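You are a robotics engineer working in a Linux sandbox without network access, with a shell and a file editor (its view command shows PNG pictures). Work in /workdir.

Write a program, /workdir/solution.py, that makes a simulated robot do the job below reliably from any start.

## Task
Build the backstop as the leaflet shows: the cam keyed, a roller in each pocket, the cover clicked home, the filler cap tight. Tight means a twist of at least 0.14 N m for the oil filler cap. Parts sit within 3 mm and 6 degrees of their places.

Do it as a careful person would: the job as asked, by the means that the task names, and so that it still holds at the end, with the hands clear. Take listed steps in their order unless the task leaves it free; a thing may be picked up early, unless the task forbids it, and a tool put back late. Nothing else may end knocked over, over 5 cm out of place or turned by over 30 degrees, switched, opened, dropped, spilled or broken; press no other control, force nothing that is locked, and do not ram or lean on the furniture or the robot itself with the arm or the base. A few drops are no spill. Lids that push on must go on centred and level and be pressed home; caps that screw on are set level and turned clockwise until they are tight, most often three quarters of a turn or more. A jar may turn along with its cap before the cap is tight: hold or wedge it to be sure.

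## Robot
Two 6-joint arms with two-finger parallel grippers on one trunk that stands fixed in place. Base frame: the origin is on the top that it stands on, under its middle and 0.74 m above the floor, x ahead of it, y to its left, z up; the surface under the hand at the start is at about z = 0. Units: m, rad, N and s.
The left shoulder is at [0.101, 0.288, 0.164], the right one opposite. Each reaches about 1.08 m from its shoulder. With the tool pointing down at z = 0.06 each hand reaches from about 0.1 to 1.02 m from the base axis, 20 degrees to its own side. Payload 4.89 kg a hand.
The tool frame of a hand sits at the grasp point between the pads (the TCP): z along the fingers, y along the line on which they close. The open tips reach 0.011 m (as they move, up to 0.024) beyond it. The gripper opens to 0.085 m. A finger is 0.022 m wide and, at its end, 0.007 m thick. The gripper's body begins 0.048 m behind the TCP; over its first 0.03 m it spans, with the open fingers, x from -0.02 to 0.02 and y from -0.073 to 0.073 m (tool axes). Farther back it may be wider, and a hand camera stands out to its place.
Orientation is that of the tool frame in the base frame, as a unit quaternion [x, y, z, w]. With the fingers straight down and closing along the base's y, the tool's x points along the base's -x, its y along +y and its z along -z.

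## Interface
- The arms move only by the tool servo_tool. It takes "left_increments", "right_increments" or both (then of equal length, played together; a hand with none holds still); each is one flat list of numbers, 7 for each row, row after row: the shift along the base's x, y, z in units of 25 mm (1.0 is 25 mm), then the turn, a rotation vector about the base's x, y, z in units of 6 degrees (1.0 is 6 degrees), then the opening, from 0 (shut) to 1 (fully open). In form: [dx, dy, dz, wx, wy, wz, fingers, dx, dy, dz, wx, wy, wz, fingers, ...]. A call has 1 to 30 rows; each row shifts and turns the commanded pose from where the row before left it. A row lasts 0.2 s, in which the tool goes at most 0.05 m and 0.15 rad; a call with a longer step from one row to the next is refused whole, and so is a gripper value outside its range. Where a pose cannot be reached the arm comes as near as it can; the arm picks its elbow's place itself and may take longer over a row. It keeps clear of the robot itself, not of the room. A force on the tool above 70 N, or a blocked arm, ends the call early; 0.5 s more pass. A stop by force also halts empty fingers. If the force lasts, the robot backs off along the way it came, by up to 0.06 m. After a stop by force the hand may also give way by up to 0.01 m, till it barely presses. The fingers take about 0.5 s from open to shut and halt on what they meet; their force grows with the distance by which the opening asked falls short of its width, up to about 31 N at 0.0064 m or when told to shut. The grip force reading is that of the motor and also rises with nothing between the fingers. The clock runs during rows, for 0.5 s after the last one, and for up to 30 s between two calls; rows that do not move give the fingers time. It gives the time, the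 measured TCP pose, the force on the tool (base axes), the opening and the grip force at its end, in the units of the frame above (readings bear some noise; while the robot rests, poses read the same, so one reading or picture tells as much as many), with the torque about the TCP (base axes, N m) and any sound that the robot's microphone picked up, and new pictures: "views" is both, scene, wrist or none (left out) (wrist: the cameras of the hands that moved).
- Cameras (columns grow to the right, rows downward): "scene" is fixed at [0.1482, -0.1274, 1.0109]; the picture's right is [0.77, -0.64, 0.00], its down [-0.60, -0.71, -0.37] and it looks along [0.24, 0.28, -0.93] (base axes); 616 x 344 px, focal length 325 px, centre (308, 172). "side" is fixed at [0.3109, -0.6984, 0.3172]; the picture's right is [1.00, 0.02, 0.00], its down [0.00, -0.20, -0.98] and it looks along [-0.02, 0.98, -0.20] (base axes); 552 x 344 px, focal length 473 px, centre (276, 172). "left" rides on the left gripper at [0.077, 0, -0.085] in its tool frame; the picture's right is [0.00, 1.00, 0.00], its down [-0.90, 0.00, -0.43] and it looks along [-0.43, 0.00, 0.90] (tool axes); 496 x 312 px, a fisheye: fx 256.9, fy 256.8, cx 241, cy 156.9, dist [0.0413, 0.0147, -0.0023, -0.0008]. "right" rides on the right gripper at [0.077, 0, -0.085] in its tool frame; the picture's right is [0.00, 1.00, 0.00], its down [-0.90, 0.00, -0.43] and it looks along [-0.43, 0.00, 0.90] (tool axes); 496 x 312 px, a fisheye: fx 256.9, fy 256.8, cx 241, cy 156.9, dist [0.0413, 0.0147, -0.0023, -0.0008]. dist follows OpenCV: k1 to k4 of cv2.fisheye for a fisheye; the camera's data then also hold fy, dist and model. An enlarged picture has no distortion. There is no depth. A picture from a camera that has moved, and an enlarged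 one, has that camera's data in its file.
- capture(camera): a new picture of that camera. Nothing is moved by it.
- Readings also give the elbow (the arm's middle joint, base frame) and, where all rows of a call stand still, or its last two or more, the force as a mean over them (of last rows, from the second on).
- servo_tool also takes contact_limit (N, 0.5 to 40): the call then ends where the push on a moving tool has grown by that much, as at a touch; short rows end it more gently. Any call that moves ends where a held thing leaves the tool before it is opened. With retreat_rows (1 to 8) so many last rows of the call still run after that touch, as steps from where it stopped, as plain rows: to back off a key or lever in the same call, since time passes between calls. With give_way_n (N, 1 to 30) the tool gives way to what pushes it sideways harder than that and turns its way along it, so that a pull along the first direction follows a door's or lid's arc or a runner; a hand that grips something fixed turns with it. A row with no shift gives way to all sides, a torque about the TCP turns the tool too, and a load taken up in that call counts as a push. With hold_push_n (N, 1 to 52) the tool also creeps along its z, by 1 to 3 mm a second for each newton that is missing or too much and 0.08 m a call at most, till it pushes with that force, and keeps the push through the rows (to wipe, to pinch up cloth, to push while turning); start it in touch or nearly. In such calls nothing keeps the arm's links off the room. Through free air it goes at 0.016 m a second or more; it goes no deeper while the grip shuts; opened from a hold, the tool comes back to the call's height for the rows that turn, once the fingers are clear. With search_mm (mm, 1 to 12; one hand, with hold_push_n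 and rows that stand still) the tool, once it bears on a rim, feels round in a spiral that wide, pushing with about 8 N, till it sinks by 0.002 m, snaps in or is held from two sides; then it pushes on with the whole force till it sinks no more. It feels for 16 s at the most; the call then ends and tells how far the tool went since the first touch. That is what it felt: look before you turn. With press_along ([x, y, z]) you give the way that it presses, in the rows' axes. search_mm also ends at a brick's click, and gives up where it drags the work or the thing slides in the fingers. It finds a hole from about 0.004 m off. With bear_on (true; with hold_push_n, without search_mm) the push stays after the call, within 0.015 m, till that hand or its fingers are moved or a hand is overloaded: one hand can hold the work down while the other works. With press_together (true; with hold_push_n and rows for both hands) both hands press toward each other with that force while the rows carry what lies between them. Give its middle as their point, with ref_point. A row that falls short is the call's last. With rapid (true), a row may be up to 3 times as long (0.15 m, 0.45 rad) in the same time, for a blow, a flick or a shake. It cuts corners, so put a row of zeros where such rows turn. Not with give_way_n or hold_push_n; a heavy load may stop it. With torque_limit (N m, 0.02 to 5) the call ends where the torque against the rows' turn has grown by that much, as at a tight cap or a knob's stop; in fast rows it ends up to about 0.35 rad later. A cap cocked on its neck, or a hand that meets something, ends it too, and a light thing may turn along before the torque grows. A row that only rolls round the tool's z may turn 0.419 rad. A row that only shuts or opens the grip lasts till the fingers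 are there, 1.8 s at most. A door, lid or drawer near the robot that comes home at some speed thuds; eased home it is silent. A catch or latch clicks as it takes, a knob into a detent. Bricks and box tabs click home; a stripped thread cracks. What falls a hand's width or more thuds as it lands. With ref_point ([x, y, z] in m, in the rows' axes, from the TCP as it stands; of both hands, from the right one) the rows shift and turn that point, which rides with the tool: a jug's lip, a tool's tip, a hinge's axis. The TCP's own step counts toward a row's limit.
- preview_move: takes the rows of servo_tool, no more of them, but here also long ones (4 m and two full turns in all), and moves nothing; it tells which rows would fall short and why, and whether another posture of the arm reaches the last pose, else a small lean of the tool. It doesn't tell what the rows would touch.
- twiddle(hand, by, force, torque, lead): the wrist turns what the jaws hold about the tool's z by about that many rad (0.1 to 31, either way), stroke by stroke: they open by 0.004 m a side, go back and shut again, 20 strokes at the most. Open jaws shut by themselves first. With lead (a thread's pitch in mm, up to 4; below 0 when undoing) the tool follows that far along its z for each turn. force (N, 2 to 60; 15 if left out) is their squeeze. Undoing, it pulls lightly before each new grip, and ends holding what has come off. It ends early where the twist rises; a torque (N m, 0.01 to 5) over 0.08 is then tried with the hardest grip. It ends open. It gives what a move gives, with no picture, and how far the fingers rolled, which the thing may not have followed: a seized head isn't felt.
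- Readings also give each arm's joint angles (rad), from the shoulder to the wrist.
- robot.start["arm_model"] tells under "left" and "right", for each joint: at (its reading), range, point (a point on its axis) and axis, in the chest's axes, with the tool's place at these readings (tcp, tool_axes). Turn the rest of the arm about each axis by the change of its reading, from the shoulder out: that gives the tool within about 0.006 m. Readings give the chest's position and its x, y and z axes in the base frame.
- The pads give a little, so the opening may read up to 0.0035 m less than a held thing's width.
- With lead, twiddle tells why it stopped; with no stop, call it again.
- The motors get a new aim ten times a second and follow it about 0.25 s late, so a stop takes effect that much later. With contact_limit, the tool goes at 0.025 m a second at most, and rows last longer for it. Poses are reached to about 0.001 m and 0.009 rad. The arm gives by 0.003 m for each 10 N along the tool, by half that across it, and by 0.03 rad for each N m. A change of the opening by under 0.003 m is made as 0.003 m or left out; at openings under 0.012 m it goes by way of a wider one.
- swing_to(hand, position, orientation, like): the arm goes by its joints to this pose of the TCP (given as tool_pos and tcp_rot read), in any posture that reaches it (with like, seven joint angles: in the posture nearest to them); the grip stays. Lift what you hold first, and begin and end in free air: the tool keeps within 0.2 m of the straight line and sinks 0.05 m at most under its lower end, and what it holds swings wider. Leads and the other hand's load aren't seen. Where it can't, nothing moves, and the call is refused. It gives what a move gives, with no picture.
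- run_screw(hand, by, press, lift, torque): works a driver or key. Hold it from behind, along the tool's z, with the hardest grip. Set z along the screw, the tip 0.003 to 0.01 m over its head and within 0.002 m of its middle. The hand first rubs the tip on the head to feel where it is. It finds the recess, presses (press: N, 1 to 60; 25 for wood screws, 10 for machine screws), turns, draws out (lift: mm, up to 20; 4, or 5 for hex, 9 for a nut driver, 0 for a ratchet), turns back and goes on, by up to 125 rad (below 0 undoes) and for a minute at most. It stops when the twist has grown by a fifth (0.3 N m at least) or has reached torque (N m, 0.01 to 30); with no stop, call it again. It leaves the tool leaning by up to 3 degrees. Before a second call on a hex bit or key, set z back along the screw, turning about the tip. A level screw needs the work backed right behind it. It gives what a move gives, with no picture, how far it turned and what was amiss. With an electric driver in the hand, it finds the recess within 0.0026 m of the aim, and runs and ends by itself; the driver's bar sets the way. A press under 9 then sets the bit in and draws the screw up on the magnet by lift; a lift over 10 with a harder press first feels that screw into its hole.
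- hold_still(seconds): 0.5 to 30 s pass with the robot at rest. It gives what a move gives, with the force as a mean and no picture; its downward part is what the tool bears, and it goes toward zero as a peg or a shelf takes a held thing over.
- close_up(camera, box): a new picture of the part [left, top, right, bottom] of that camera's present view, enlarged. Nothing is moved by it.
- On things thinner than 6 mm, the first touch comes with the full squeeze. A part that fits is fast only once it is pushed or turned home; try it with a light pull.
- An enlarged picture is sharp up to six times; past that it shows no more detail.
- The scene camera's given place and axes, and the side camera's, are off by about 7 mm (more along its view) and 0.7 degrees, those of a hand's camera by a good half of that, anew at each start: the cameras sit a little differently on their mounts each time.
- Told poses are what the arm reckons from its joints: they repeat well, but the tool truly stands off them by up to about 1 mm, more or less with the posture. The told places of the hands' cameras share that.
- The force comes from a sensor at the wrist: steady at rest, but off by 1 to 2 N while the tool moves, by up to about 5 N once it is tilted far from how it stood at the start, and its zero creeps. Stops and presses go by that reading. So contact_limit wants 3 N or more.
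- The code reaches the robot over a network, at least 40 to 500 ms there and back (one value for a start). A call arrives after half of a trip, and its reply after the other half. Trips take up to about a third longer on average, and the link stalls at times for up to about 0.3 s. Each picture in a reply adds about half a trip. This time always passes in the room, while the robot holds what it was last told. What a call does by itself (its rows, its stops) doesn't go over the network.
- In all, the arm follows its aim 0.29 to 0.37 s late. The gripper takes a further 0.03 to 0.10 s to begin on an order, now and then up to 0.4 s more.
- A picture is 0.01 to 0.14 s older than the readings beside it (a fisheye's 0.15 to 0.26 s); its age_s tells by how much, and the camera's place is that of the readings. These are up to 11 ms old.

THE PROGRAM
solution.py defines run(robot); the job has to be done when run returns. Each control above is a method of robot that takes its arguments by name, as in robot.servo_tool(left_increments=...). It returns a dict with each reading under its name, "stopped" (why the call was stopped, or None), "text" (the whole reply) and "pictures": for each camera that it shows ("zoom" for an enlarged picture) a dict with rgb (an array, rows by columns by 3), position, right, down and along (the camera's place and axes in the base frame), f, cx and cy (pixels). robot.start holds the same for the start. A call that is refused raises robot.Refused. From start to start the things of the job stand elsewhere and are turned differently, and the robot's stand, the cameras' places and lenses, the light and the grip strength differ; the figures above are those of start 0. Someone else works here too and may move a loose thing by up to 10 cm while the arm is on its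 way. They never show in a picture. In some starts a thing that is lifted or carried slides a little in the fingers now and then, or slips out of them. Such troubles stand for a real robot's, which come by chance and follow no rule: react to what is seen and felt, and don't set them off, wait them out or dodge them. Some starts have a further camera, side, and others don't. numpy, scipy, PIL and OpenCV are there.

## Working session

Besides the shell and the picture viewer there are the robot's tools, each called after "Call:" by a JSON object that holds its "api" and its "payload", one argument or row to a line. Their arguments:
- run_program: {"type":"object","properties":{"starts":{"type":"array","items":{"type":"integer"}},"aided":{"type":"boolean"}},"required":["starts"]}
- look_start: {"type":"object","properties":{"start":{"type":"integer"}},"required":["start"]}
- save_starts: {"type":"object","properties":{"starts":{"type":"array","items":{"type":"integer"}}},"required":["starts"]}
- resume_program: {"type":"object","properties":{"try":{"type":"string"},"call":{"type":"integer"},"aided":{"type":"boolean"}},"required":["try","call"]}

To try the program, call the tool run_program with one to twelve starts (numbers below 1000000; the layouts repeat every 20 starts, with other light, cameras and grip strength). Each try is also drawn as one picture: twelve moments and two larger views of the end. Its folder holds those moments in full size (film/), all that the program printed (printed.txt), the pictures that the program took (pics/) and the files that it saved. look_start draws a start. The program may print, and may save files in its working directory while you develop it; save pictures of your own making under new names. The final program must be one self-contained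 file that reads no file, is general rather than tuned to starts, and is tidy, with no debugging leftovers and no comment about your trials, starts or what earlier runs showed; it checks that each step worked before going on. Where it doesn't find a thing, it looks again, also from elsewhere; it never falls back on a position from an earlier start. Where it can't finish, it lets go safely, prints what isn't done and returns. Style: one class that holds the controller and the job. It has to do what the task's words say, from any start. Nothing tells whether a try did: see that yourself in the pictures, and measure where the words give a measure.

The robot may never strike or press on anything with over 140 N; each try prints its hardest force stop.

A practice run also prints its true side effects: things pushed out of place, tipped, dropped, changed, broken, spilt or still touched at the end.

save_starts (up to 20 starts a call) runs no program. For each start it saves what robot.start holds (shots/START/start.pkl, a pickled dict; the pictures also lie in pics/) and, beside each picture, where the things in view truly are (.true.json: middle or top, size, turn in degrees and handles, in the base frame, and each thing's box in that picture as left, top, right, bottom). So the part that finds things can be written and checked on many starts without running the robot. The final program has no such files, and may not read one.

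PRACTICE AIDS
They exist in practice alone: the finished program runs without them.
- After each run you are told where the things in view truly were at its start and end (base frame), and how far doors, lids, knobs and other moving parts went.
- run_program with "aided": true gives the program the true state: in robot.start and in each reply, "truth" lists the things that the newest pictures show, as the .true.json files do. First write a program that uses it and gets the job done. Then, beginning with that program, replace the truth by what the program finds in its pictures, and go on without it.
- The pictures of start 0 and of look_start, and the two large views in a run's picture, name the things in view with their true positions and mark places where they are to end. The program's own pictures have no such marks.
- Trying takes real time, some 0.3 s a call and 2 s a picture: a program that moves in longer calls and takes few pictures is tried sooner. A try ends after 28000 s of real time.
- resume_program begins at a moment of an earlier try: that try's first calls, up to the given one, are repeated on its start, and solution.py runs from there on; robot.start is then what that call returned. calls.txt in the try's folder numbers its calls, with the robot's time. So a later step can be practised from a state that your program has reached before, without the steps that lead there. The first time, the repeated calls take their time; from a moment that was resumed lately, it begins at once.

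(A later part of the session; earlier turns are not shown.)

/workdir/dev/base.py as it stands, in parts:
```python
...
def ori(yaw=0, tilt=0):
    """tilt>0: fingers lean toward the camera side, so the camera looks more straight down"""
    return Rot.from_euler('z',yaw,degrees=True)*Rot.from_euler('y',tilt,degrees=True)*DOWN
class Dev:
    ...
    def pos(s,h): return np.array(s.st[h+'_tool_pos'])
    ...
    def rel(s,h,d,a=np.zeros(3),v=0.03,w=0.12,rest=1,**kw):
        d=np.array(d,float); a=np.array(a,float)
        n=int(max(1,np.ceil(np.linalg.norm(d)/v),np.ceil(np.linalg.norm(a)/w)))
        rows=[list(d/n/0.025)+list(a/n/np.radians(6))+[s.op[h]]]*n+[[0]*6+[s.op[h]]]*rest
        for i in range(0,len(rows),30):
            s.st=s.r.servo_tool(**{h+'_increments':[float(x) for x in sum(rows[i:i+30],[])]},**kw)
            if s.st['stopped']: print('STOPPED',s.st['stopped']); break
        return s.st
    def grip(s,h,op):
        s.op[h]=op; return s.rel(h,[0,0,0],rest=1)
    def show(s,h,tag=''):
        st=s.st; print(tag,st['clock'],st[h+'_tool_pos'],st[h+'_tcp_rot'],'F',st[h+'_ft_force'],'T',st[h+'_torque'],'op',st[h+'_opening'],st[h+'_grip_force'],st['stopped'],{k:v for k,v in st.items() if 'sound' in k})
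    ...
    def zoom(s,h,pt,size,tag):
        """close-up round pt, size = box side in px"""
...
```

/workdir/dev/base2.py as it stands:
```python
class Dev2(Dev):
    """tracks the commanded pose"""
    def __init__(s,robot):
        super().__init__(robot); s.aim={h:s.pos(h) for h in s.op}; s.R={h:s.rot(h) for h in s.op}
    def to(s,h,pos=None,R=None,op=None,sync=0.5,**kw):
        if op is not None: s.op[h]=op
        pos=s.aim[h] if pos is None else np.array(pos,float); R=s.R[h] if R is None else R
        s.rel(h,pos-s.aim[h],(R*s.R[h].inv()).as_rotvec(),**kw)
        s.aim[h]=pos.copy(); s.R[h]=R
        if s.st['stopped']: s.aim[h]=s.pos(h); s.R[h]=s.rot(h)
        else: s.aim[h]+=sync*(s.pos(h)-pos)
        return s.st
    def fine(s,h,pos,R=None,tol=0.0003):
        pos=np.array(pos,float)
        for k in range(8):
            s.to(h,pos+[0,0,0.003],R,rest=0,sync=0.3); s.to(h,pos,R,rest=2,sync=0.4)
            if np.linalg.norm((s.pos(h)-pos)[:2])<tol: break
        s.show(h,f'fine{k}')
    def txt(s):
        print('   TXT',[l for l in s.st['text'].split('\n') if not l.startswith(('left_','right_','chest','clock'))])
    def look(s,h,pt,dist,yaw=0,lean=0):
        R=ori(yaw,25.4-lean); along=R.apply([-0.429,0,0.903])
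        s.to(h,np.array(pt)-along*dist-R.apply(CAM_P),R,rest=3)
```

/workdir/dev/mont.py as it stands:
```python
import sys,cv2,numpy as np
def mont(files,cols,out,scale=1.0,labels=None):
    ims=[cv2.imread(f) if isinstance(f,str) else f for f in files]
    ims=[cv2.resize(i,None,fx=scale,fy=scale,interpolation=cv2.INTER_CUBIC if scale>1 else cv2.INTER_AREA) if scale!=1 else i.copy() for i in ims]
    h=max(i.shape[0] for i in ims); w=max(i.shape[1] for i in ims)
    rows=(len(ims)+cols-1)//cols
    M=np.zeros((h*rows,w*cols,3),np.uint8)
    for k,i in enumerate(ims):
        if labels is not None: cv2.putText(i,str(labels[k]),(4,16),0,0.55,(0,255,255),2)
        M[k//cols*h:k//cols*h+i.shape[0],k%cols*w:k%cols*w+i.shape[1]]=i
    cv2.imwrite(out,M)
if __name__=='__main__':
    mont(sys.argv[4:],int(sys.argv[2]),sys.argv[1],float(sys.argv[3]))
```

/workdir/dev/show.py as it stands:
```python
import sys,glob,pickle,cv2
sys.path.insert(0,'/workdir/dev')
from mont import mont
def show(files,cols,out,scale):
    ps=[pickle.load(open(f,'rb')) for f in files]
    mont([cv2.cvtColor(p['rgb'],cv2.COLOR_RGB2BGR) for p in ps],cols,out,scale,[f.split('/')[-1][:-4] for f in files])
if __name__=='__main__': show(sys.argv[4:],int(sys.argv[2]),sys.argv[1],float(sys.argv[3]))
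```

Call:
{"api": "resume_program", "payload": {
  "try": "007_start0",
  "call": 226
}}

```text
start 0: the program ran to its end; ended at 360 s after 55 calls; force stops 0; side effects: stop filler is still touched; picture: runs/008_start0/film.png
truly, at the start (base frame, m): star cam middle [0.223, 0.116, 0.017], turned -158.0 degrees; black shaft key middle [0.43, 0.215, 0.022], turned -90.0 degrees; clutch roller middle [0.317, 0.142, 0.013], turned -21.0 degrees; clutch roller middle [0.364, -0.114, 0.013], turned -168.0 degrees; clutch roller middle [0.454, -0.109, 0.013], turned 81.0 degrees; clutch roller middle [0.238, -0.015, 0.013], turned -175.0 degrees; clutch roller middle [0.27, -0.01, 0.013], turned 18.0 degrees; backstop cover middle [0.346, 0.44, 0.014], turned -85.0 degrees; oil filler cap middle [0.32, 0.204, 0.012], turned 171.0 degrees; backstop leaflet middle [0.622, 0.038, 0.133], turned -80.0 degrees; wire brush middle [0.66, 0.495, 0.02], turned -110.0 degrees; masking tape middle [0.64, -0.305, 0.013], turned -90.0 degrees
truly, at the end (base frame, m): star cam middle [0.389, 0.095, 0.035], turned -90.0 degrees; black shaft key middle [0.378, 0.095, 0.042], turned -90.0 degrees; clutch roller middle [0.367, 0.113, 0.031], turned -99.0 degrees; clutch roller middle [0.365, 0.079, 0.031], turned -133.0 degrees; clutch roller middle [0.397, 0.067, 0.031], turned 7.0 degrees; clutch roller middle [0.419, 0.093, 0.031], turned -169.0 degrees; clutch roller middle [0.4, 0.122, 0.031], turned 83.0 degrees; backstop cover middle [0.39, 0.095, 0.058], turned -84.0 degrees; oil filler cap middle [0.39, 0.095, 0.081], turned 170.0 degrees; backstop leaflet middle [0.622, 0.038, 0.133], turned -80.0 degrees; masking tape middle [0.64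, -0.305, 0.013], turned -90.0 degrees
.0] F [-0.4, -0.5, -0.4] T [0.1, -0.07, 0.02] op 0.0529 31.0 None {}
in 319.9 [0.3895, 0.0947, 0.0865] [0.0, 1.0, 0.0, 0.0] F [0.0, -0.2, -0.6] T [0.06, -0.01, 0.0] op 0.0529 31.1 None {}
in 321.2 [0.3892, 0.0949, 0.0842] [0.0, 1.0, 0.0, 0.0] F [0.1, -0.6, -0.9] T [0.11, 0.01, 0.01] op 0.0529 29.9 None {}
in 322.4 [0.3895, 0.0946, 0.0821] [0.0, 1.0, 0.0, 0.0] F [0.4, -0.5, -0.8] T [0.11, 0.05, 0.03] op 0.0529 31.4 None {}
in 323.7 [0.3898, 0.0948, 0.0811] [0.0, 1.0, -0.002, -0.001] F [1.1, 0.8, 2.3] T [0.04, 0.03, 0.02] op 0.0529 30.6 None {}
in 325.0 [0.39, 0.0948, 0.0787] [0.0, 1.0, 0.0, 0.001] F [0.1, -0.6, 1.9] T [0.13, -0.06, 0.0] op 0.0529 30.6 None {}
in 326.3 [0.3901, 0.0947, 0.0786] [0.0, 1.0, 0.0, 0.001] F [-0.7, -0.3, 6.4] T [0.17, 0.0, 0.0] op 0.0529 30.0 None {}
in 327.6 [0.3903, 0.0946, 0.0785] [0.0, 1.0, 0.0, 0.001] F [-1.9, 0.8, 11.9] T [0.14, 0.03, -0.02] op 0.0529 30.6 None {}
in 328.8 [0.3904, 0.0946, 0.0784] [0.001, 1.0, 0.0, 0.001] F [-4.2, 2.0, 17.2] T [0.17, 0.01, -0.05] op 0.0529 30.6 None {}
in 330.1 [0.3906, 0.0945, 0.0768] [0.002, 1.0, 0.0, 0.001] F [-3.0, 2.0, 17.8] T [0.14, 0.05, -0.1] op 0.0529 30.3 None {}
in 331.4 [0.3907, 0.0947, 0.0754] [0.001, 1.0, -0.001, 0.002] F [-1.0, 0.0, 18.0] T [0.09, -0.01, -0.04] op 0.0529 30.7 None {}
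in 332.6 [0.3905, 0.0946, 0.0749] [0.0, 1.0, 0.0, 0.002] F [-1.0, 3.0, 23.0] T [0.12, 0.02, -0.02] op 0.0529 30.8 None {}
in 333.9 [0.3905, 0.0949, 0.0741] [0.0, 1.0, 0.0, 0.001] F [-3.5, 1.9, 24.8] T [0.12, 0.06, -0.01] op 0.0529 30.9 None {}
grip 343.3 [0.3198, 0.2044, 0.0342] [0.0, 1.0, 0.0, 0.001] F [0.2, -0.2, 1.4] T [0.04, 0.02, 0.02] op 0.0291 31.1 None {}
fine1 351.3 [0.3893, 0.095, 0.1124] [0.0, 1.0, 0.0, 0.001] F [-0.6, -0.1, 0.7] T [0.02, -0.1, -0.01] op 0.0291 30.5 None {}
in 352.7 [0.3893, 0.0949, 0.1103] [0.0, 1.0, 0.0, 0.001] F [0.3, 0.0, 0.9] T [0.0, 0.04, 0.0] op 0.0291 30.9 None {}
in 354.0 [0.3893, 0.095, 0.1084] [0.0, 1.0, 0.0, 0.001] F [-0.2, -0.2, 0.9] T [0.03, -0.01, 0.01] op 0.0291 30.2 None {}
in 355.3 [0.389, 0.0949, 0.1063] [0.0, 1.0, 0.0, 0.001] F [0.0, -0.3, 0.6] T [0.05, 0.0, 0.01] op 0.0291 30.4 None {}
in 356.6 [0.3894, 0.0948, 0.1041] [0.0, 1.0, 0.0, 0.001] F [0.8, -0.6, 0.1] T [0.11, 0.0, 0.0] op 0.0291 30.5 None {}
in 357.8 [0.3896, 0.0952, 0.1033] [0.001, 1.0, -0.001, 0.001] F [0.0, 0.8, 4.0] T [0.0, -0.02, -0.01] op 0.0291 31.1 None {}
in 359.1 [0.3896, 0.0952, 0.1033] [0.0, 1.0, -0.001, 0.001] F [-2.0, 1.2, 8.6] T [0.05, 0.0, -0.01] op 0.0291 30.7 None {}
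None
```

```bash
cd /workdir; R=$(ls -d runs/*|tail -1); echo $R; head -8 $R/printed.txt | cut -c1-200; python3 dev/show.py dev/a.png 4 0.9 $R/v*.pkl; tail -1 $R/calls.txt
```

```text
runs/008_start0
grip 306.8 [0.3456, 0.4395, 0.0331] [0.0, 1.0, -0.001, 0.0] F [-0.2, -0.1, 0.7] T [0.04, -0.1, 0.03] op 0.0529 30.8 None {}
fine1 315.9 [0.3892, 0.0948, 0.0919] [0.0, 1.0, 0.0, 0.0] F [-0.3, -0.2, -0.9] T [0.03, -0.04, 0.0] op 0.0529 30.9 None {}
in 317.3 [0.3893, 0.0948, 0.0901] [0.0, 1.0, 0.0, 0.0] F [-0.4, -0.6, -0.7] T [0.1, -0.05, 0.0] op 0.0529 30.5 None {}
in 318.6 [0.3893, 0.0947, 0.0877] [0.0, 1.0, 0.0, 0.0] F [-0.4, -0.5, -0.4] T [0.1, -0.07, 0.02] op 0.0529 31.0 None {}
in 319.9 [0.3895, 0.0947, 0.0865] [0.0, 1.0, 0.0, 0.0] F [0.0, -0.2, -0.6] T [0.06, -0.01, 0.0] op 0.0529 31.1 None {}
in 321.2 [0.3892, 0.0949, 0.0842] [0.0, 1.0, 0.0, 0.0] F [0.1, -0.6, -0.9] T [0.11, 0.01, 0.01] op 0.0529 29.9 None {}
in 322.4 [0.3895, 0.0946, 0.0821] [0.0, 1.0, 0.0, 0.0] F [0.4, -0.5, -0.8] T [0.11, 0.05, 0.03] op 0.0529 31.4 None {}
in 323.7 [0.3898, 0.0948, 0.0811] [0.0, 1.0, -0.002, -0.001] F [1.1, 0.8, 2.3] T [0.04, 0.03, 0.02] op 0.0529 30.6 None {}
281 360.3 s hold_still
```

View /workdir/dev/a.png

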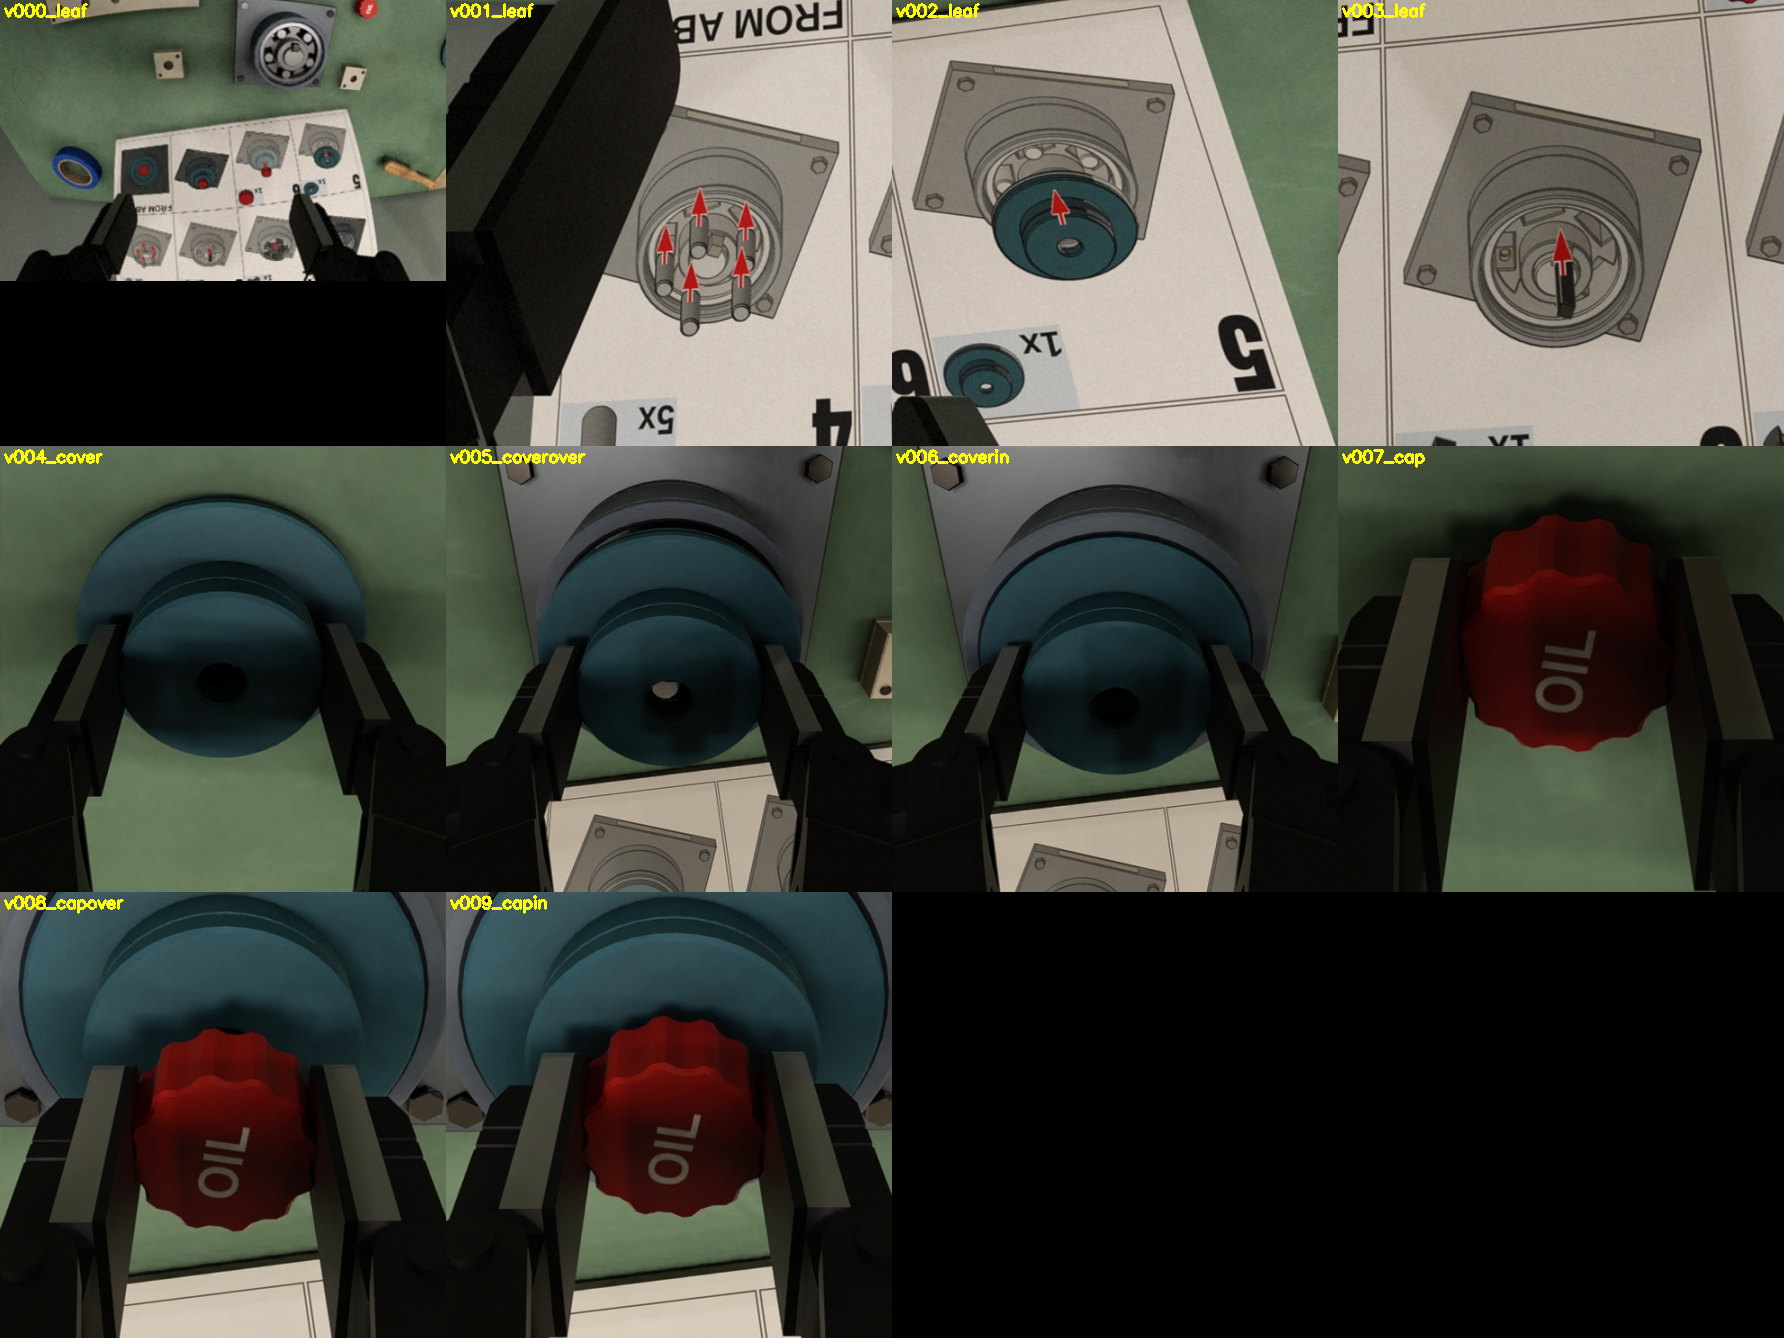

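```bash
cd /workdir; grep -c TXT runs/008_start0/printed.txt; grep -n . runs/008_start0/calls.txt | sed -n '236,266p' | tr '\n' ';'; cat > dev/e8.py <<'E'
def run(robot):
    d=Dev2(robot); d.st=robot.hold_still(seconds=0.5); h='left'; H=np.array([0.3900,0.0947,0]); d.op[h]=0; d.show(h)
    for k in range(3): d.to(h,d.aim[h]-[0,0,0.002],rest=2,sync=0); d.show(h,'in'); d.txt()
    d.to(h,d.pos(h),sync=0); d.grip(h,0.8); d.to(h,H+[0,0,0.11],sync=1); d.zoom(h,H+[0,0,0.06],200,'before')
    d.grip(h,0.25); d.to(h,H+[0,0,0.098],sync=0)
    for k in range(10):
        d.to(h,d.aim[h]-[0,0,0.002],rest=2,sync=0); d.show(h,'press'); d.txt()
    d.to(h,H+[0,0,0.11],sync=1);  d.zoom(h,H+[0,0,0.06],200,'after')
    c=np.array([0.32,0.204,0])
    d.to(h,c+[0,0,0.13],op=0.55); d.to(h,c+[0,0,0.035],rest=2); d.grip(h,0); d.show(h,'grip')
    d.to(h,c+[0,0,0.13]); d.to(h,H+[0,0,0.13]); d.fine(h,H+[0,0,0.112],tol=0.0004)
    d.to(h,H+[0,0,0.09],v=0.002,contact_limit=4,sync=0); d.show(h,'in'); d.txt()
    d.st=robot.hold_still(seconds=0.5)
E
cat dev/base.py dev/base2.py dev/e8.py > solution.py
```

```text
0
236:236 306.8 s servo_tool;237:237 306.8 s close_up;238:238 308.4 s servo_tool;239:239 311.6 s servo_tool;240:240 312.5 s servo_tool;241:241 313.8 s servo_tool;242:242 314.7 s servo_tool;243:243 315.9 s servo_tool;244:244 316.0 s close_up;245:245 317.3 s servo_tool;246:246 318.6 s servo_tool;247:247 319.9 s servo_tool;248:248 321.2 s servo_tool;249:249 322.4 s servo_tool;250:250 323.7 s servo_tool;251:251 325.0 s servo_tool;252:252 326.3 s servo_tool;253:253 327.6 s servo_tool;254:254 328.8 s servo_tool;255:255 330.1 s servo_tool;256:256 331.4 s servo_tool;257:257 332.6 s servo_tool;258:258 333.9 s servo_tool;259:259 334.0 s close_up;260:260 335.1 s servo_tool;261:261 336.4 s servo_tool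;262:262 337.7 s servo_tool;263:263 339.6 s servo_tool;264:264 341.4 s servo_tool;265:265 343.3 s servo_tool;266:266 343.4 s close_up;
```

Call:
{"api": "resume_program", "payload": {
  "try": "008_start0",
  "call": 250
}}

```text
start 0: the program ran to its end; ended at 365 s after 31 calls; force stops 0; side effects: stop filler is still touched; picture: runs/009_start0/film.png
truly, at the start (base frame, m): star cam middle [0.223, 0.116, 0.017], turned -158.0 degrees; black shaft key middle [0.43, 0.215, 0.022], turned -90.0 degrees; clutch roller middle [0.317, 0.142, 0.013], turned -21.0 degrees; clutch roller middle [0.364, -0.114, 0.013], turned -168.0 degrees; clutch roller middle [0.454, -0.109, 0.013], turned 81.0 degrees; clutch roller middle [0.238, -0.015, 0.013], turned -175.0 degrees; clutch roller middle [0.27, -0.01, 0.013], turned 18.0 degrees; backstop cover middle [0.346, 0.44, 0.014], turned -85.0 degrees; oil filler cap middle [0.32, 0.204, 0.012], turned 171.0 degrees; backstop leaflet middle [0.622, 0.038, 0.133], turned -80.0 degrees; wire brush middle [0.66, 0.495, 0.02], turned -110.0 degrees; masking tape middle [0.64, -0.305, 0.013], turned -90.0 degrees
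truly, at the end (base frame, m): star cam middle [0.389, 0.095, 0.035], turned -90.0 degrees; black shaft key middle [0.378, 0.095, 0.042], turned -90.0 degrees; clutch roller middle [0.367, 0.113, 0.031], turned -99.0 degrees; clutch roller middle [0.365, 0.079, 0.031], turned -133.0 degrees; clutch roller middle [0.419, 0.093, 0.031], turned -169.0 degrees; clutch roller middle [0.4, 0.122, 0.031], turned 83.0 degrees; backstop cover middle [0.39, 0.095, 0.058], turned -84.0 degrees; oil filler cap middle [0.39, 0.095, 0.081], turned 170.0 degrees; backstop leaflet middle [0.622, 0.038, 0.133], turned -80.0 degrees; masking tape middle [0.64, -0.305, 0.013], turned -90.0 degrees
: [3.491, -2.443]"]
press 340.8 [0.3906, 0.0944, 0.0966] [0.001, 1.0, 0.0, 0.0] F [-3.6, 1.3, 17.1] T [0.18, 0.12, -0.03] op 0.0221 1.4 None {}
   TXT ["left joints allow a turn about the tool's z of: [3.491, -2.443]"]
press 342.7 [0.3902, 0.0938, 0.0952] [0.001, 1.0, 0.001, 0.0] F [-4.9, 0.3, 20.5] T [0.19, 0.12, -0.01] op 0.0221 1.7 None {}
   TXT ["left joints allow a turn about the tool's z of: [3.491, -2.443]", 'heard: snap']
press 344.6 [0.3902, 0.0943, 0.0951] [0.001, 1.0, -0.002, -0.001] F [-7.8, 1.7, 26.7] T [0.07, 0.15, 0.01] op 0.0224 2.6 None {}
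   TXT ["left joints allow a turn about the tool's z of: [3.491, -2.443]"]
press 346.4 [0.3903, 0.0939, 0.0954] [0.001, 1.0, 0.0, -0.001] F [-9.3, 1.0, 31.7] T [0.18, 0.2, 0.03] op 0.0196 2.4 None {}
   TXT ["left joints allow a turn about the tool's z of: [3.491, -2.443]"]
press 347.7 [0.3903, 0.0938, 0.0953] [0.001, 1.0, 0.0, -0.001] F [-9.8, 1.1, 35.8] T [0.26, 0.28, 0.03] op 0.0199 2.7 None {}
   TXT ["left joints allow a turn about the tool's z of: [3.491, -2.443]"]
press 349.0 [0.3903, 0.0941, 0.0953] [0.001, 1.0, -0.001, 0.0] F [-8.5, 1.4, 40.4] T [0.12, 0.28, 0.03] op 0.0199 3.9 None {}
   TXT ["left joints allow a turn about the tool's z of: [3.491, -2.443]"]
press 350.3 [0.3903, 0.0938, 0.0953] [0.001, 1.0, 0.0, -0.001] F [-12.7, 1.9, 45.8] T [0.29, 0.27, 0.04] op 0.0204 4.5 None {}
   TXT ["left joints allow a turn about the tool's z of: [3.491, -2.443]"]
STOPPED stopped in row 3 (left hand): the held thing left the tool; the commanded pose is now the measured one
grip 356.7 [0.3198, 0.2044, 0.0358] [0.001, 1.0, -0.001, -0.001] F [0.0, -0.8, 1.0] T [0.11, -0.02, 0.01] op 0.0291 30.8 None {}
fine0 362.4 [0.3897, 0.0949, 0.1122] [0.001, 1.0, -0.001, -0.001] F [0.3, -0.1, 0.8] T [0.02, 0.04, 0.01] op 0.0291 30.8 None {}
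STOPPED stopped in row 6 (left hand): the force on the tool changed by as much as was asked; the commanded pose now lies on the row's line, as far along as the tool got
in 364.3 [0.39, 0.0951, 0.1051] [0.001, 1.0, -0.001, -0.001] F [0.0, -0.6, 1.3] T [0.08, -0.03, 0.0] op 0.0291 31.2 stopped in row 6 (left hand): the force on the tool changed by as much as was asked; the commanded pose now lies on the row's line, as far along as the tool got {}
   TXT ["left joints allow a turn about the tool's z of: [3.491, -2.443]", "stopped in row 6 (left hand): the force on the tool changed by as much as was asked; the commanded pose now lies on the row's line, as far along as the tool got"]
```

```bash
cd /workdir; R=$(ls -d runs/*|tail -1); echo $R; grep -v "TXT \[\"left joints allow[^\"]*\"\]$" $R/printed.txt | cut -c1-220; tail -1 $R/calls.txt
```

```text
runs/009_start0
 324.8 [0.3897, 0.0949, 0.0811] [0.0, 1.0, -0.001, -0.001] F [1.4, 1.0, 2.2] T [0.04, 0.03, 0.02] op 0.0529 30.7 None {}
in 326.1 [0.3897, 0.095, 0.0787] [0.0, 1.0, 0.0, 0.001] F [0.3, -0.4, 1.6] T [0.07, -0.06, 0.0] op 0.0529 30.6 None {}
in 327.3 [0.3899, 0.0949, 0.0786] [0.0, 1.0, 0.0, 0.001] F [-0.8, 0.3, 6.2] T [0.05, -0.03, -0.01] op 0.0529 31.2 None {}
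in 328.6 [0.3901, 0.0948, 0.0785] [0.0, 1.0, 0.0, 0.001] F [-2.3, 0.8, 11.4] T [0.12, -0.01, -0.03] op 0.0529 30.9 None {}
press 337.0 [0.3905, 0.0944, 0.0968] [0.0, 1.0, 0.0, 0.0] F [-0.7, -0.5, 3.6] T [0.12, -0.01, 0.0] op 0.0216 0.1 None {}
press 338.3 [0.3905, 0.0945, 0.0968] [0.0, 1.0, 0.0, 0.0] F [-2.0, 0.5, 9.4] T [0.12, 0.02, -0.01] op 0.0216 0.1 None {}
press 339.6 [0.3905, 0.0944, 0.0967] [0.0, 1.0, 0.0, 0.0] F [-3.1, 1.0, 12.1] T [0.12, -0.03, -0.02] op 0.0216 0.1 None {}
press 340.8 [0.3906, 0.0944, 0.0966] [0.001, 1.0, 0.0, 0.0] F [-3.6, 1.3, 17.1] T [0.18, 0.12, -0.03] op 0.0221 1.4 None {}
press 342.7 [0.3902, 0.0938, 0.0952] [0.001, 1.0, 0.001, 0.0] F [-4.9, 0.3, 20.5] T [0.19, 0.12, -0.01] op 0.0221 1.7 None {}
   TXT ["left joints allow a turn about the tool's z of: [3.491, -2.443]", 'heard: snap']
press 344.6 [0.3902, 0.0943, 0.0951] [0.001, 1.0, -0.002, -0.001] F [-7.8, 1.7, 26.7] T [0.07, 0.15, 0.01] op 0.0224 2.6 None {}
press 346.4 [0.3903, 0.0939, 0.0954] [0.001, 1.0, 0.0, -0.001] F [-9.3, 1.0, 31.7] T [0.18, 0.2, 0.03] op 0.0196 2.4 None {}
press 347.7 [0.3903, 0.0938, 0.0953] [0.001, 1.0, 0.0, -0.001] F [-9.8, 1.1, 35.8] T [0.26, 0.28, 0.03] op 0.0199 2.7 None {}
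press 349.0 [0.3903, 0.0941, 0.0953] [0.001, 1.0, -0.001, 0.0] F [-8.5, 1.4, 40.4] T [0.12, 0.28, 0.03] op 0.0199 3.9 None {}
press 350.3 [0.3903, 0.0938, 0.0953] [0.001, 1.0, 0.0, -0.001] F [-12.7, 1.9, 45.8] T [0.29, 0.27, 0.04] op 0.0204 4.5 None {}
STOPPED stopped in row 3 (left hand): the held thing left the tool; the commanded pose is now the measured one
grip 356.7 [0.3198, 0.2044, 0.0358] [0.001, 1.0, -0.001, -0.001] F [0.0, -0.8, 1.0] T [0.11, -0.02, 0.01] op 0.0291 30.8 None {}
fine0 362.4 [0.3897, 0.0949, 0.1122] [0.001, 1.0, -0.001, -0.001] F [0.3, -0.1, 0.8] T [0.02, 0.04, 0.01] op 0.0291 30.8 None {}
STOPPED stopped in row 6 (left hand): the force on the tool changed by as much as was asked; the commanded pose now lies on the row's line, as far along as the tool got
in 364.3 [0.39, 0.0951, 0.1051] [0.001, 1.0, -0.001, -0.001] F [0.0, -0.6, 1.3] T [0.08, -0.03, 0.0] op 0.0291 31.2 stopped in row 6 (left hand): the force on the tool changed by as much as was asked; the commanded pose 
   TXT ["left joints allow a turn about the tool's z of: [3.491, -2.443]", "stopped in row 6 (left hand): the force on the tool changed by as much as was asked; the commanded pose now lies on the row's line, as far along
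281 365.3 s hold_still
```

```bash
cd /workdir; cat > dev/e9.py <<'E'
def run(robot):
    d=Dev2(robot); d.st=robot.hold_still(seconds=0.5); h='left'; d.op[h]=0; d.show(h)
    tot=0
    for stroke in range(4):
        for k in range(5):
            d.rel(h,[0,0,0],[0,0,-0.6],w=0.15,rest=1,hold_push_n=4,torque_limit=0.2); tot+=0.6
            st=d.st; print(round(tot,2),st[h+'_tool_pos'],st[h+'_ft_force'],st[h+'_torque'],st[h+'_joint angles'][-1],[l for l in st['text'].split('\n') if not l.startswith(('left','right','chest','clock'))])
            if st['stopped']: break
        if d.st['stopped']: break
        d.grip(h,0.47); d.rel(h,[0,0,0],[0,0,3.0],w=0.4); d.grip(h,0)
    for k in range(3):
        d.rel(h,[0,0,0],[0,0,-0.03],w=0.01,rest=2); d.show(h); d.txt()
    d.grip(h,0.5); d.rel(h,[0,0,0.04]); d.zoom(h,[0.39,0.095,0.08],140,'done')
E
cat dev/base.py dev/base2.py dev/e9.py > solution.py
```

```text
(no output)
```

Call:
{"api": "resume_program", "payload": {
  "try": "009_start0",
  "call": 281
}}

```text
start 0: the program ran to its end; ended at 428 s after 39 calls; force stops 0; side effects: none; picture: runs/010_start0/film.png
truly, at the start (base frame, m): star cam middle [0.223, 0.116, 0.017], turned -158.0 degrees; black shaft key middle [0.43, 0.215, 0.022], turned -90.0 degrees; clutch roller middle [0.317, 0.142, 0.013], turned -21.0 degrees; clutch roller middle [0.364, -0.114, 0.013], turned -168.0 degrees; clutch roller middle [0.454, -0.109, 0.013], turned 81.0 degrees; clutch roller middle [0.238, -0.015, 0.013], turned -175.0 degrees; clutch roller middle [0.27, -0.01, 0.013], turned 18.0 degrees; backstop cover middle [0.346, 0.44, 0.014], turned -85.0 degrees; oil filler cap middle [0.32, 0.204, 0.012], turned 171.0 degrees;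 backstop leaflet middle [0.622, 0.038, 0.133], turned -80.0 degrees; wire brush middle [0.66, 0.495, 0.02], turned -110.0 degrees; masking tape middle [0.64, -0.305, 0.013], turned -90.0 degrees
truly, at the end (base frame, m): star cam middle [0.389, 0.095, 0.035], turned -90.0 degrees; backstop cover middle [0.39, 0.095, 0.058], turned -84.0 degrees; oil filler cap middle [0.39, 0.095, 0.077], turned -162.0 degrees; backstop leaflet middle [0.622, 0.038, 0.133], turned -80.0 degrees; masking tape middle [0.64, -0.305, 0.013], turned -90.0 degrees
 366.4 [0.3898, 0.095, 0.105] [0.001, 1.0, -0.001, -0.001] F [0.4, -0.3, 1.2] T [0.05, 0.05, 0.02] op 0.0291 31.1 None {}
0.6 [0.3898, 0.095, 0.1048] [-0.4, 0.1, 3.1] [0.08, 0.04, 0.03] -0.119 []
1.2 [0.3898, 0.095, 0.1047] [-1.4, 0.1, 3.8] [0.07, -0.08, 0.04] -0.716 []
1.8 [0.3899, 0.0949, 0.1045] [-0.5, -0.1, 4.3] [0.09, 0.06, 0.02] -1.319 []
2.4 [0.3899, 0.0951, 0.1043] [-0.3, -0.1, 3.6] [0.08, 0.08, 0.05] -1.916 []
3.0 [0.3899, 0.095, 0.1042] [-0.3, 0.1, 4.0] [-0.01, 0.06, 0.03] -2.513 []
3.6 [0.39, 0.0951, 0.1032] [0.0, 0.8, 3.0] [-0.01, 0.08, 0.03] -0.113 []
4.2 [0.39, 0.0951, 0.103] [-0.8, 0.0, 3.9] [0.11, -0.02, 0.01] -0.712 []
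4.8 [0.3901, 0.0951, 0.1028] [-0.8, 0.5, 3.4] [0.03, -0.03, 0.01] -1.314 []
5.4 [0.3902, 0.095, 0.1024] [-0.9, 0.1, 3.2] [0.07, -0.04, 0.04] -1.913 []
6.0 [0.3902, 0.0949, 0.1022] [-1.4, -0.6, 3.2] [0.16, -0.11, 0.02] -2.513 []
6.6 [0.39, 0.0949, 0.101] [-0.5, 0.6, 3.1] [0.03, 0.03, 0.02] -0.108 []
7.2 [0.39, 0.0949, 0.1008] [-0.8, 0.2, 3.8] [0.07, -0.02, 0.03] -0.716 []
7.8 [0.3899, 0.0949, 0.1007] [-0.3, 0.5, 3.6] [0.01, 0.06, 0.02] -1.312 []
8.4 [0.39, 0.095, 0.1005] [-0.5, 0.2, 3.8] [0.1, 0.0, 0.04] -1.911 []
9.0 [0.39, 0.095, 0.1003] [-0.2, 0.0, 3.4] [0.1, 0.04, 0.03] -2.508 []
9.6 [0.3899, 0.095, 0.0992] [-0.9, -0.3, 3.6] [0.11, -0.04, 0.03] -0.112 []
10.2 [0.39, 0.0951, 0.0991] [-0.9, -0.4, 3.4] [0.11, -0.05, 0.02] -0.71 []
10.8 [0.3901, 0.0951, 0.0989] [-0.1, -0.2, 3.4] [0.08, 0.08, 0.03] -1.311 []
11.4 [0.3902, 0.0951, 0.0986] [-0.3, 0.0, 3.3] [0.05, 0.02, 0.01] -1.908 []
12.0 [0.3903, 0.095, 0.0985] [-1.2, 0.1, 3.2] [0.02, -0.08, 0.03] -2.512 []
 421.7 [0.3903, 0.0952, 0.0975] [0.009, 1.0, -0.001, -0.001] F [0.2, 0.1, 0.9] T [-0.01, 0.0, 0.02] op 0.0291 31.0 None {}
   TXT ["left joints allow a turn about the tool's z of: [3.491, -2.443]"]
 423.4 [0.3903, 0.0952, 0.0975] [0.026, 1.0, -0.001, -0.001] F [-0.1, -0.5, 0.4] T [0.05, -0.02, 0.03] op 0.0291 30.7 None {}
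   TXT ["left joints allow a turn about the tool's z of: [3.491, -2.618]"]
 425.0 [0.3903, 0.0952, 0.0974] [0.04, 0.999, -0.001, -0.001] F [-0.8, 0.3, 0.7] T [-0.02, -0.12, 0.01] op 0.0291 31.1 None {}
   TXT ["left joints allow a turn about the tool's z of: [3.316, -2.618]"]
```

```bash
cd /workdir; tail -5 runs/010_start0/calls.txt; cat > dev/e10.py <<'E'
def run(robot):
    d=Dev2(robot); d.st=robot.hold_still(seconds=0.5); h='left'; d.op[h]=0; d.show(h)
    tot=0; z=0.1010
    def pr():
        st=d.st; print(round(tot,2),st[h+'_tool_pos'],st[h+'_ft_force'],st[h+'_torque'],st[h+'_joint angles'][-1],st[h+'_opening'],[l[:100] for l in st['text'].split('\n') if not l.startswith(('left','right','chest','clock'))])
    d.grip(h,0.47); d.to(h,[0.390,0.095,0.105],ori(80),w=0.4); d.to(h,[0.390,0.095,z]); d.grip(h,0)
    for stroke in range(6):
        d.rel(h,[0,0,-0.002*3/6.283],[0,0,-3.0],w=0.11,rest=1,torque_limit=0.06); tot+=3; pr()
        if d.st['stopped']: break
        d.grip(h,0.47); d.rel(h,[0,0,0],[0,0,3.0],w=0.4); d.grip(h,0)
    for k in range(30):
        d.rel(h,[0,0,0],[0,0,-0.02],w=0.02,rest=2); tot+=0.02; pr()
        if abs(d.st[h+'_torque'][2])>0.25: break
    d.grip(h,0.5); pr(); d.rel(h,[0,0,0.04]); d.zoom(h,[0.39,0.095,0.08],140,'done')
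E
cat dev/base.py dev/base2.py dev/e10.py > solution.py
```

```text
316 423.4 s servo_tool
317 425.0 s servo_tool
318 426.3 s servo_tool
319 427.6 s servo_tool
320 427.7 s close_up
```

Call:
{"api": "resume_program", "payload": {
  "try": "010_start0",
  "call": 317
}}

```text
start 0: the program ran to its end; ended at 511 s after 47 calls; force stops 0; side effects: none; picture: runs/011_start0/film.png
truly, at the start (base frame, m): star cam middle [0.223, 0.116, 0.017], turned -158.0 degrees; black shaft key middle [0.43, 0.215, 0.022], turned -90.0 degrees; clutch roller middle [0.317, 0.142, 0.013], turned -21.0 degrees; clutch roller middle [0.364, -0.114, 0.013], turned -168.0 degrees; clutch roller middle [0.454, -0.109, 0.013], turned 81.0 degrees; clutch roller middle [0.238, -0.015, 0.013], turned -175.0 degrees; clutch roller middle [0.27, -0.01, 0.013], turned 18.0 degrees; backstop cover middle [0.346, 0.44, 0.014], turned -85.0 degrees; oil filler cap middle [0.32, 0.204, 0.012], turned 171.0 degrees; backstop leaflet middle [0.622, 0.038, 0.133], turned -80.0 degrees; wire brush middle [0.66, 0.495, 0.02], turned -110.0 degrees; masking tape middle [0.64, -0.305, 0.013], turned -90.0 degrees
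truly, at the end (base frame, m): backstop cover middle [0.39, 0.095, 0.058], turned -94.0 degrees; oil filler cap middle [0.39, 0.095, 0.075], turned 161.0 degrees; backstop leaflet middle [0.622, 0.038, 0.133], turned -80.0 degrees; masking tape middle [0.64, -0.305, 0.013], turned -90.0 degrees
.07] 1.515 0.0283 []
9.04 [0.3899, 0.0948, 0.1013] [-0.2, -0.2, -0.1] [0.04, -0.02, 0.08] 1.494 0.0283 []
9.06 [0.3899, 0.0948, 0.1013] [-0.6, -1.0, 0.5] [0.14, -0.1, 0.08] 1.475 0.0283 []
9.08 [0.3899, 0.0948, 0.1013] [0.3, -0.8, 0.2] [0.13, 0.03, 0.09] 1.456 0.0283 []
9.1 [0.3899, 0.0948, 0.1013] [0.0, -0.5, 0.4] [0.09, 0.01, 0.12] 1.435 0.0283 []
9.12 [0.3899, 0.0948, 0.1013] [0.0, -0.4, 0.3] [0.06, 0.0, 0.14] 1.414 0.0283 []
9.14 [0.3899, 0.0948, 0.1013] [0.0, -0.2, 0.2] [0.04, 0.01, 0.15] 1.395 0.0283 []
9.16 [0.3899, 0.0948, 0.1013] [0.6, -0.6, 0.1] [0.1, 0.09, 0.15] 1.377 0.0283 []
9.18 [0.3899, 0.0948, 0.1013] [0.2, -0.6, 0.4] [0.07, 0.02, 0.16] 1.356 0.0283 []
9.2 [0.3899, 0.0948, 0.1013] [-0.3, -0.2, 0.5] [0.01, -0.03, 0.16] 1.333 0.0283 []
9.22 [0.3899, 0.0948, 0.1013] [-0.1, -0.8, 0.2] [0.09, 0.01, 0.18] 1.316 0.0283 []
9.24 [0.3899, 0.0948, 0.1013] [-0.2, -0.6, 0.1] [0.07, -0.02, 0.18] 1.295 0.0283 []
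9.26 [0.3898, 0.0948, 0.1013] [0.0, -0.9, -0.1] [0.11, 0.02, 0.17] 1.278 0.0283 []
9.28 [0.3898, 0.0948, 0.1013] [0.0, -0.3, 0.3] [0.05, 0.01, 0.17] 1.255 0.0283 []
9.3 [0.3898, 0.0948, 0.1013] [-0.3, -0.4, 0.4] [0.05, -0.03, 0.18] 1.234 0.0283 []
9.32 [0.3898, 0.0948, 0.1012] [-0.1, -0.4, 0.5] [0.06, 0.0, 0.17] 1.213 0.0283 []
9.34 [0.3898, 0.0948, 0.1012] [-0.4, -1.0, 0.6] [0.13, -0.05, 0.16] 1.199 0.0283 []
9.36 [0.3898, 0.0948, 0.1012] [-0.5, -0.3, 0.5] [0.04, -0.08, 0.18] 1.178 0.0283 []
9.38 [0.3898, 0.0948, 0.1012] [-0.6, -0.6, 0.9] [0.09, -0.07, 0.17] 1.155 0.0283 []
9.4 [0.3898, 0.0948, 0.1012] [0.1, -0.5, -0.2] [0.07, 0.02, 0.18] 1.134 0.0283 []
9.42 [0.3898, 0.0948, 0.1012] [-0.2, -0.8, 0.1] [0.13, -0.02, 0.16] 1.114 0.0283 []
9.44 [0.3898, 0.0949, 0.1012] [-0.5, -0.6, 0.6] [0.08, -0.07, 0.16] 1.093 0.0283 []
9.46 [0.3898, 0.0949, 0.1012] [-0.4, -0.8, 0.0] [0.12, -0.06, 0.18] 1.079 0.0283 []
9.48 [0.3898, 0.0949, 0.1012] [-0.5, -0.6, 0.5] [0.1, -0.07, 0.17] 1.056 0.0283 []
9.5 [0.3898, 0.0949, 0.1012] [0.5, -0.9, 0.0] [0.15, 0.08, 0.18] 1.035 0.0283 []
9.52 [0.3898, 0.0949, 0.1012] [0.1, -1.1, 0.0] [0.17, 0.02, 0.23] 1.016 0.0283 []
9.54 [0.3898, 0.0949, 0.1012] [0.0, -0.9, 0.3] [0.13, 0.0, 0.2] 0.995 0.0283 []
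9.56 [0.3898, 0.0949, 0.1012] [0.2, -1.3, 0.5] [0.17, 0.02, 0.23] 0.974 0.0283 []
9.58 [0.3898, 0.0949, 0.1012] [-0.3, -1.2, 0.5] [0.16, -0.04, 0.21] 0.956 0.0283 []
9.6 [0.3898, 0.0949, 0.1012] [-0.2, -1.1, 0.3] [0.17, -0.02, 0.21] 0.935 0.0283 []
9.6 [0.3898, 0.0949, 0.1012] [-0.4, -0.6, 0.3] [0.1, -0.07, 0.0] 0.927 0.0423 []
```

```bash
cd /workdir; head -7 runs/011_start0/printed.txt | cut -c1-200;  sed -n '318,333p' runs/011_start0/calls.txt | tr '\n' ';'; cat > dev/e11.py <<'E'
def run(robot):
    d=Dev2(robot); d.st=robot.hold_still(seconds=0.5); h='left'; d.op[h]=0; d.show(h)
    tot=0
    def pr():
        st=d.st; print(round(tot,2),st[h+'_tool_pos'],st[h+'_ft_force'],st[h+'_torque'][2],st[h+'_joint angles'][-1],st[h+'_opening'],[l[:100] for l in st['text'].split('\n') if not l.startswith(('left','right','chest','clock'))])
    d.rel(h,[0,0,-0.004],rest=2); pr()
    for k in range(20):
        d.rel(h,[0,0,0],[0,0,-0.03],w=0.02,rest=2); tot+=0.03; pr()
        if abs(d.st[h+'_torque'][2])>0.28: break
    d.rel(h,[0,0,0.004],rest=2); pr()
    d.grip(h,0.5); pr(); d.rel(h,[0,0,0.04])
E
cat dev/base.py dev/base2.py dev/e11.py > solution.py
```

```text
 426.1 [0.3899, 0.095, 0.0975] [0.04, 0.999, -0.001, -0.001] F [-0.2, 0.4, 0.8] T [-0.04, -0.04, 0.01] op 0.0291 30.8 None {}
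3 [0.39, 0.0949, 0.1002] [0.4, -0.2, -2.0] [0.01, -0.04, 0.01] -1.119 0.0297 []
6 [0.3899, 0.0951, 0.0997] [0.5, -0.4, 0.0] [0.04, -0.03, -0.01] -1.119 0.0291 []
STOPPED stopped in row 5 (left hand): the torque grew by the amount asked; the commanded pose is now the measured one
9 [0.3899, 0.0948, 0.1013] [-0.2, -0.5, 0.3] [0.09, -0.03, -0.08] 1.529 0.0283 ['stopped in row 5 (left hand): the torque grew by the amount asked; the commanded pose is now the mea']
9.02 [0.3899, 0.0948, 0.1013] [-0.3, -0.7, -0.1] [0.1, -0.05, 0.07] 1.515 0.0283 []
9.04 [0.3899, 0.0948, 0.1013] [-0.2, -0.2, -0.1] [0.04, -0.02, 0.08] 1.494 0.0283 []
318 426.1 s hold_still;319 427.4 s servo_tool;320 429.1 s servo_tool;321 430.1 s servo_tool;322 431.6 s servo_tool;323 444.1 s servo_tool;324 446.2 s servo_tool;325 448.7 s servo_tool;326 450.0 s servo_tool;327 461.3 s servo_tool;328 463.6 s servo_tool;329 466.1 s servo_tool;330 467.4 s servo_tool;331 469.3 s servo_tool;332 470.6 s servo_tool;333 471.9 s servo_tool;
```

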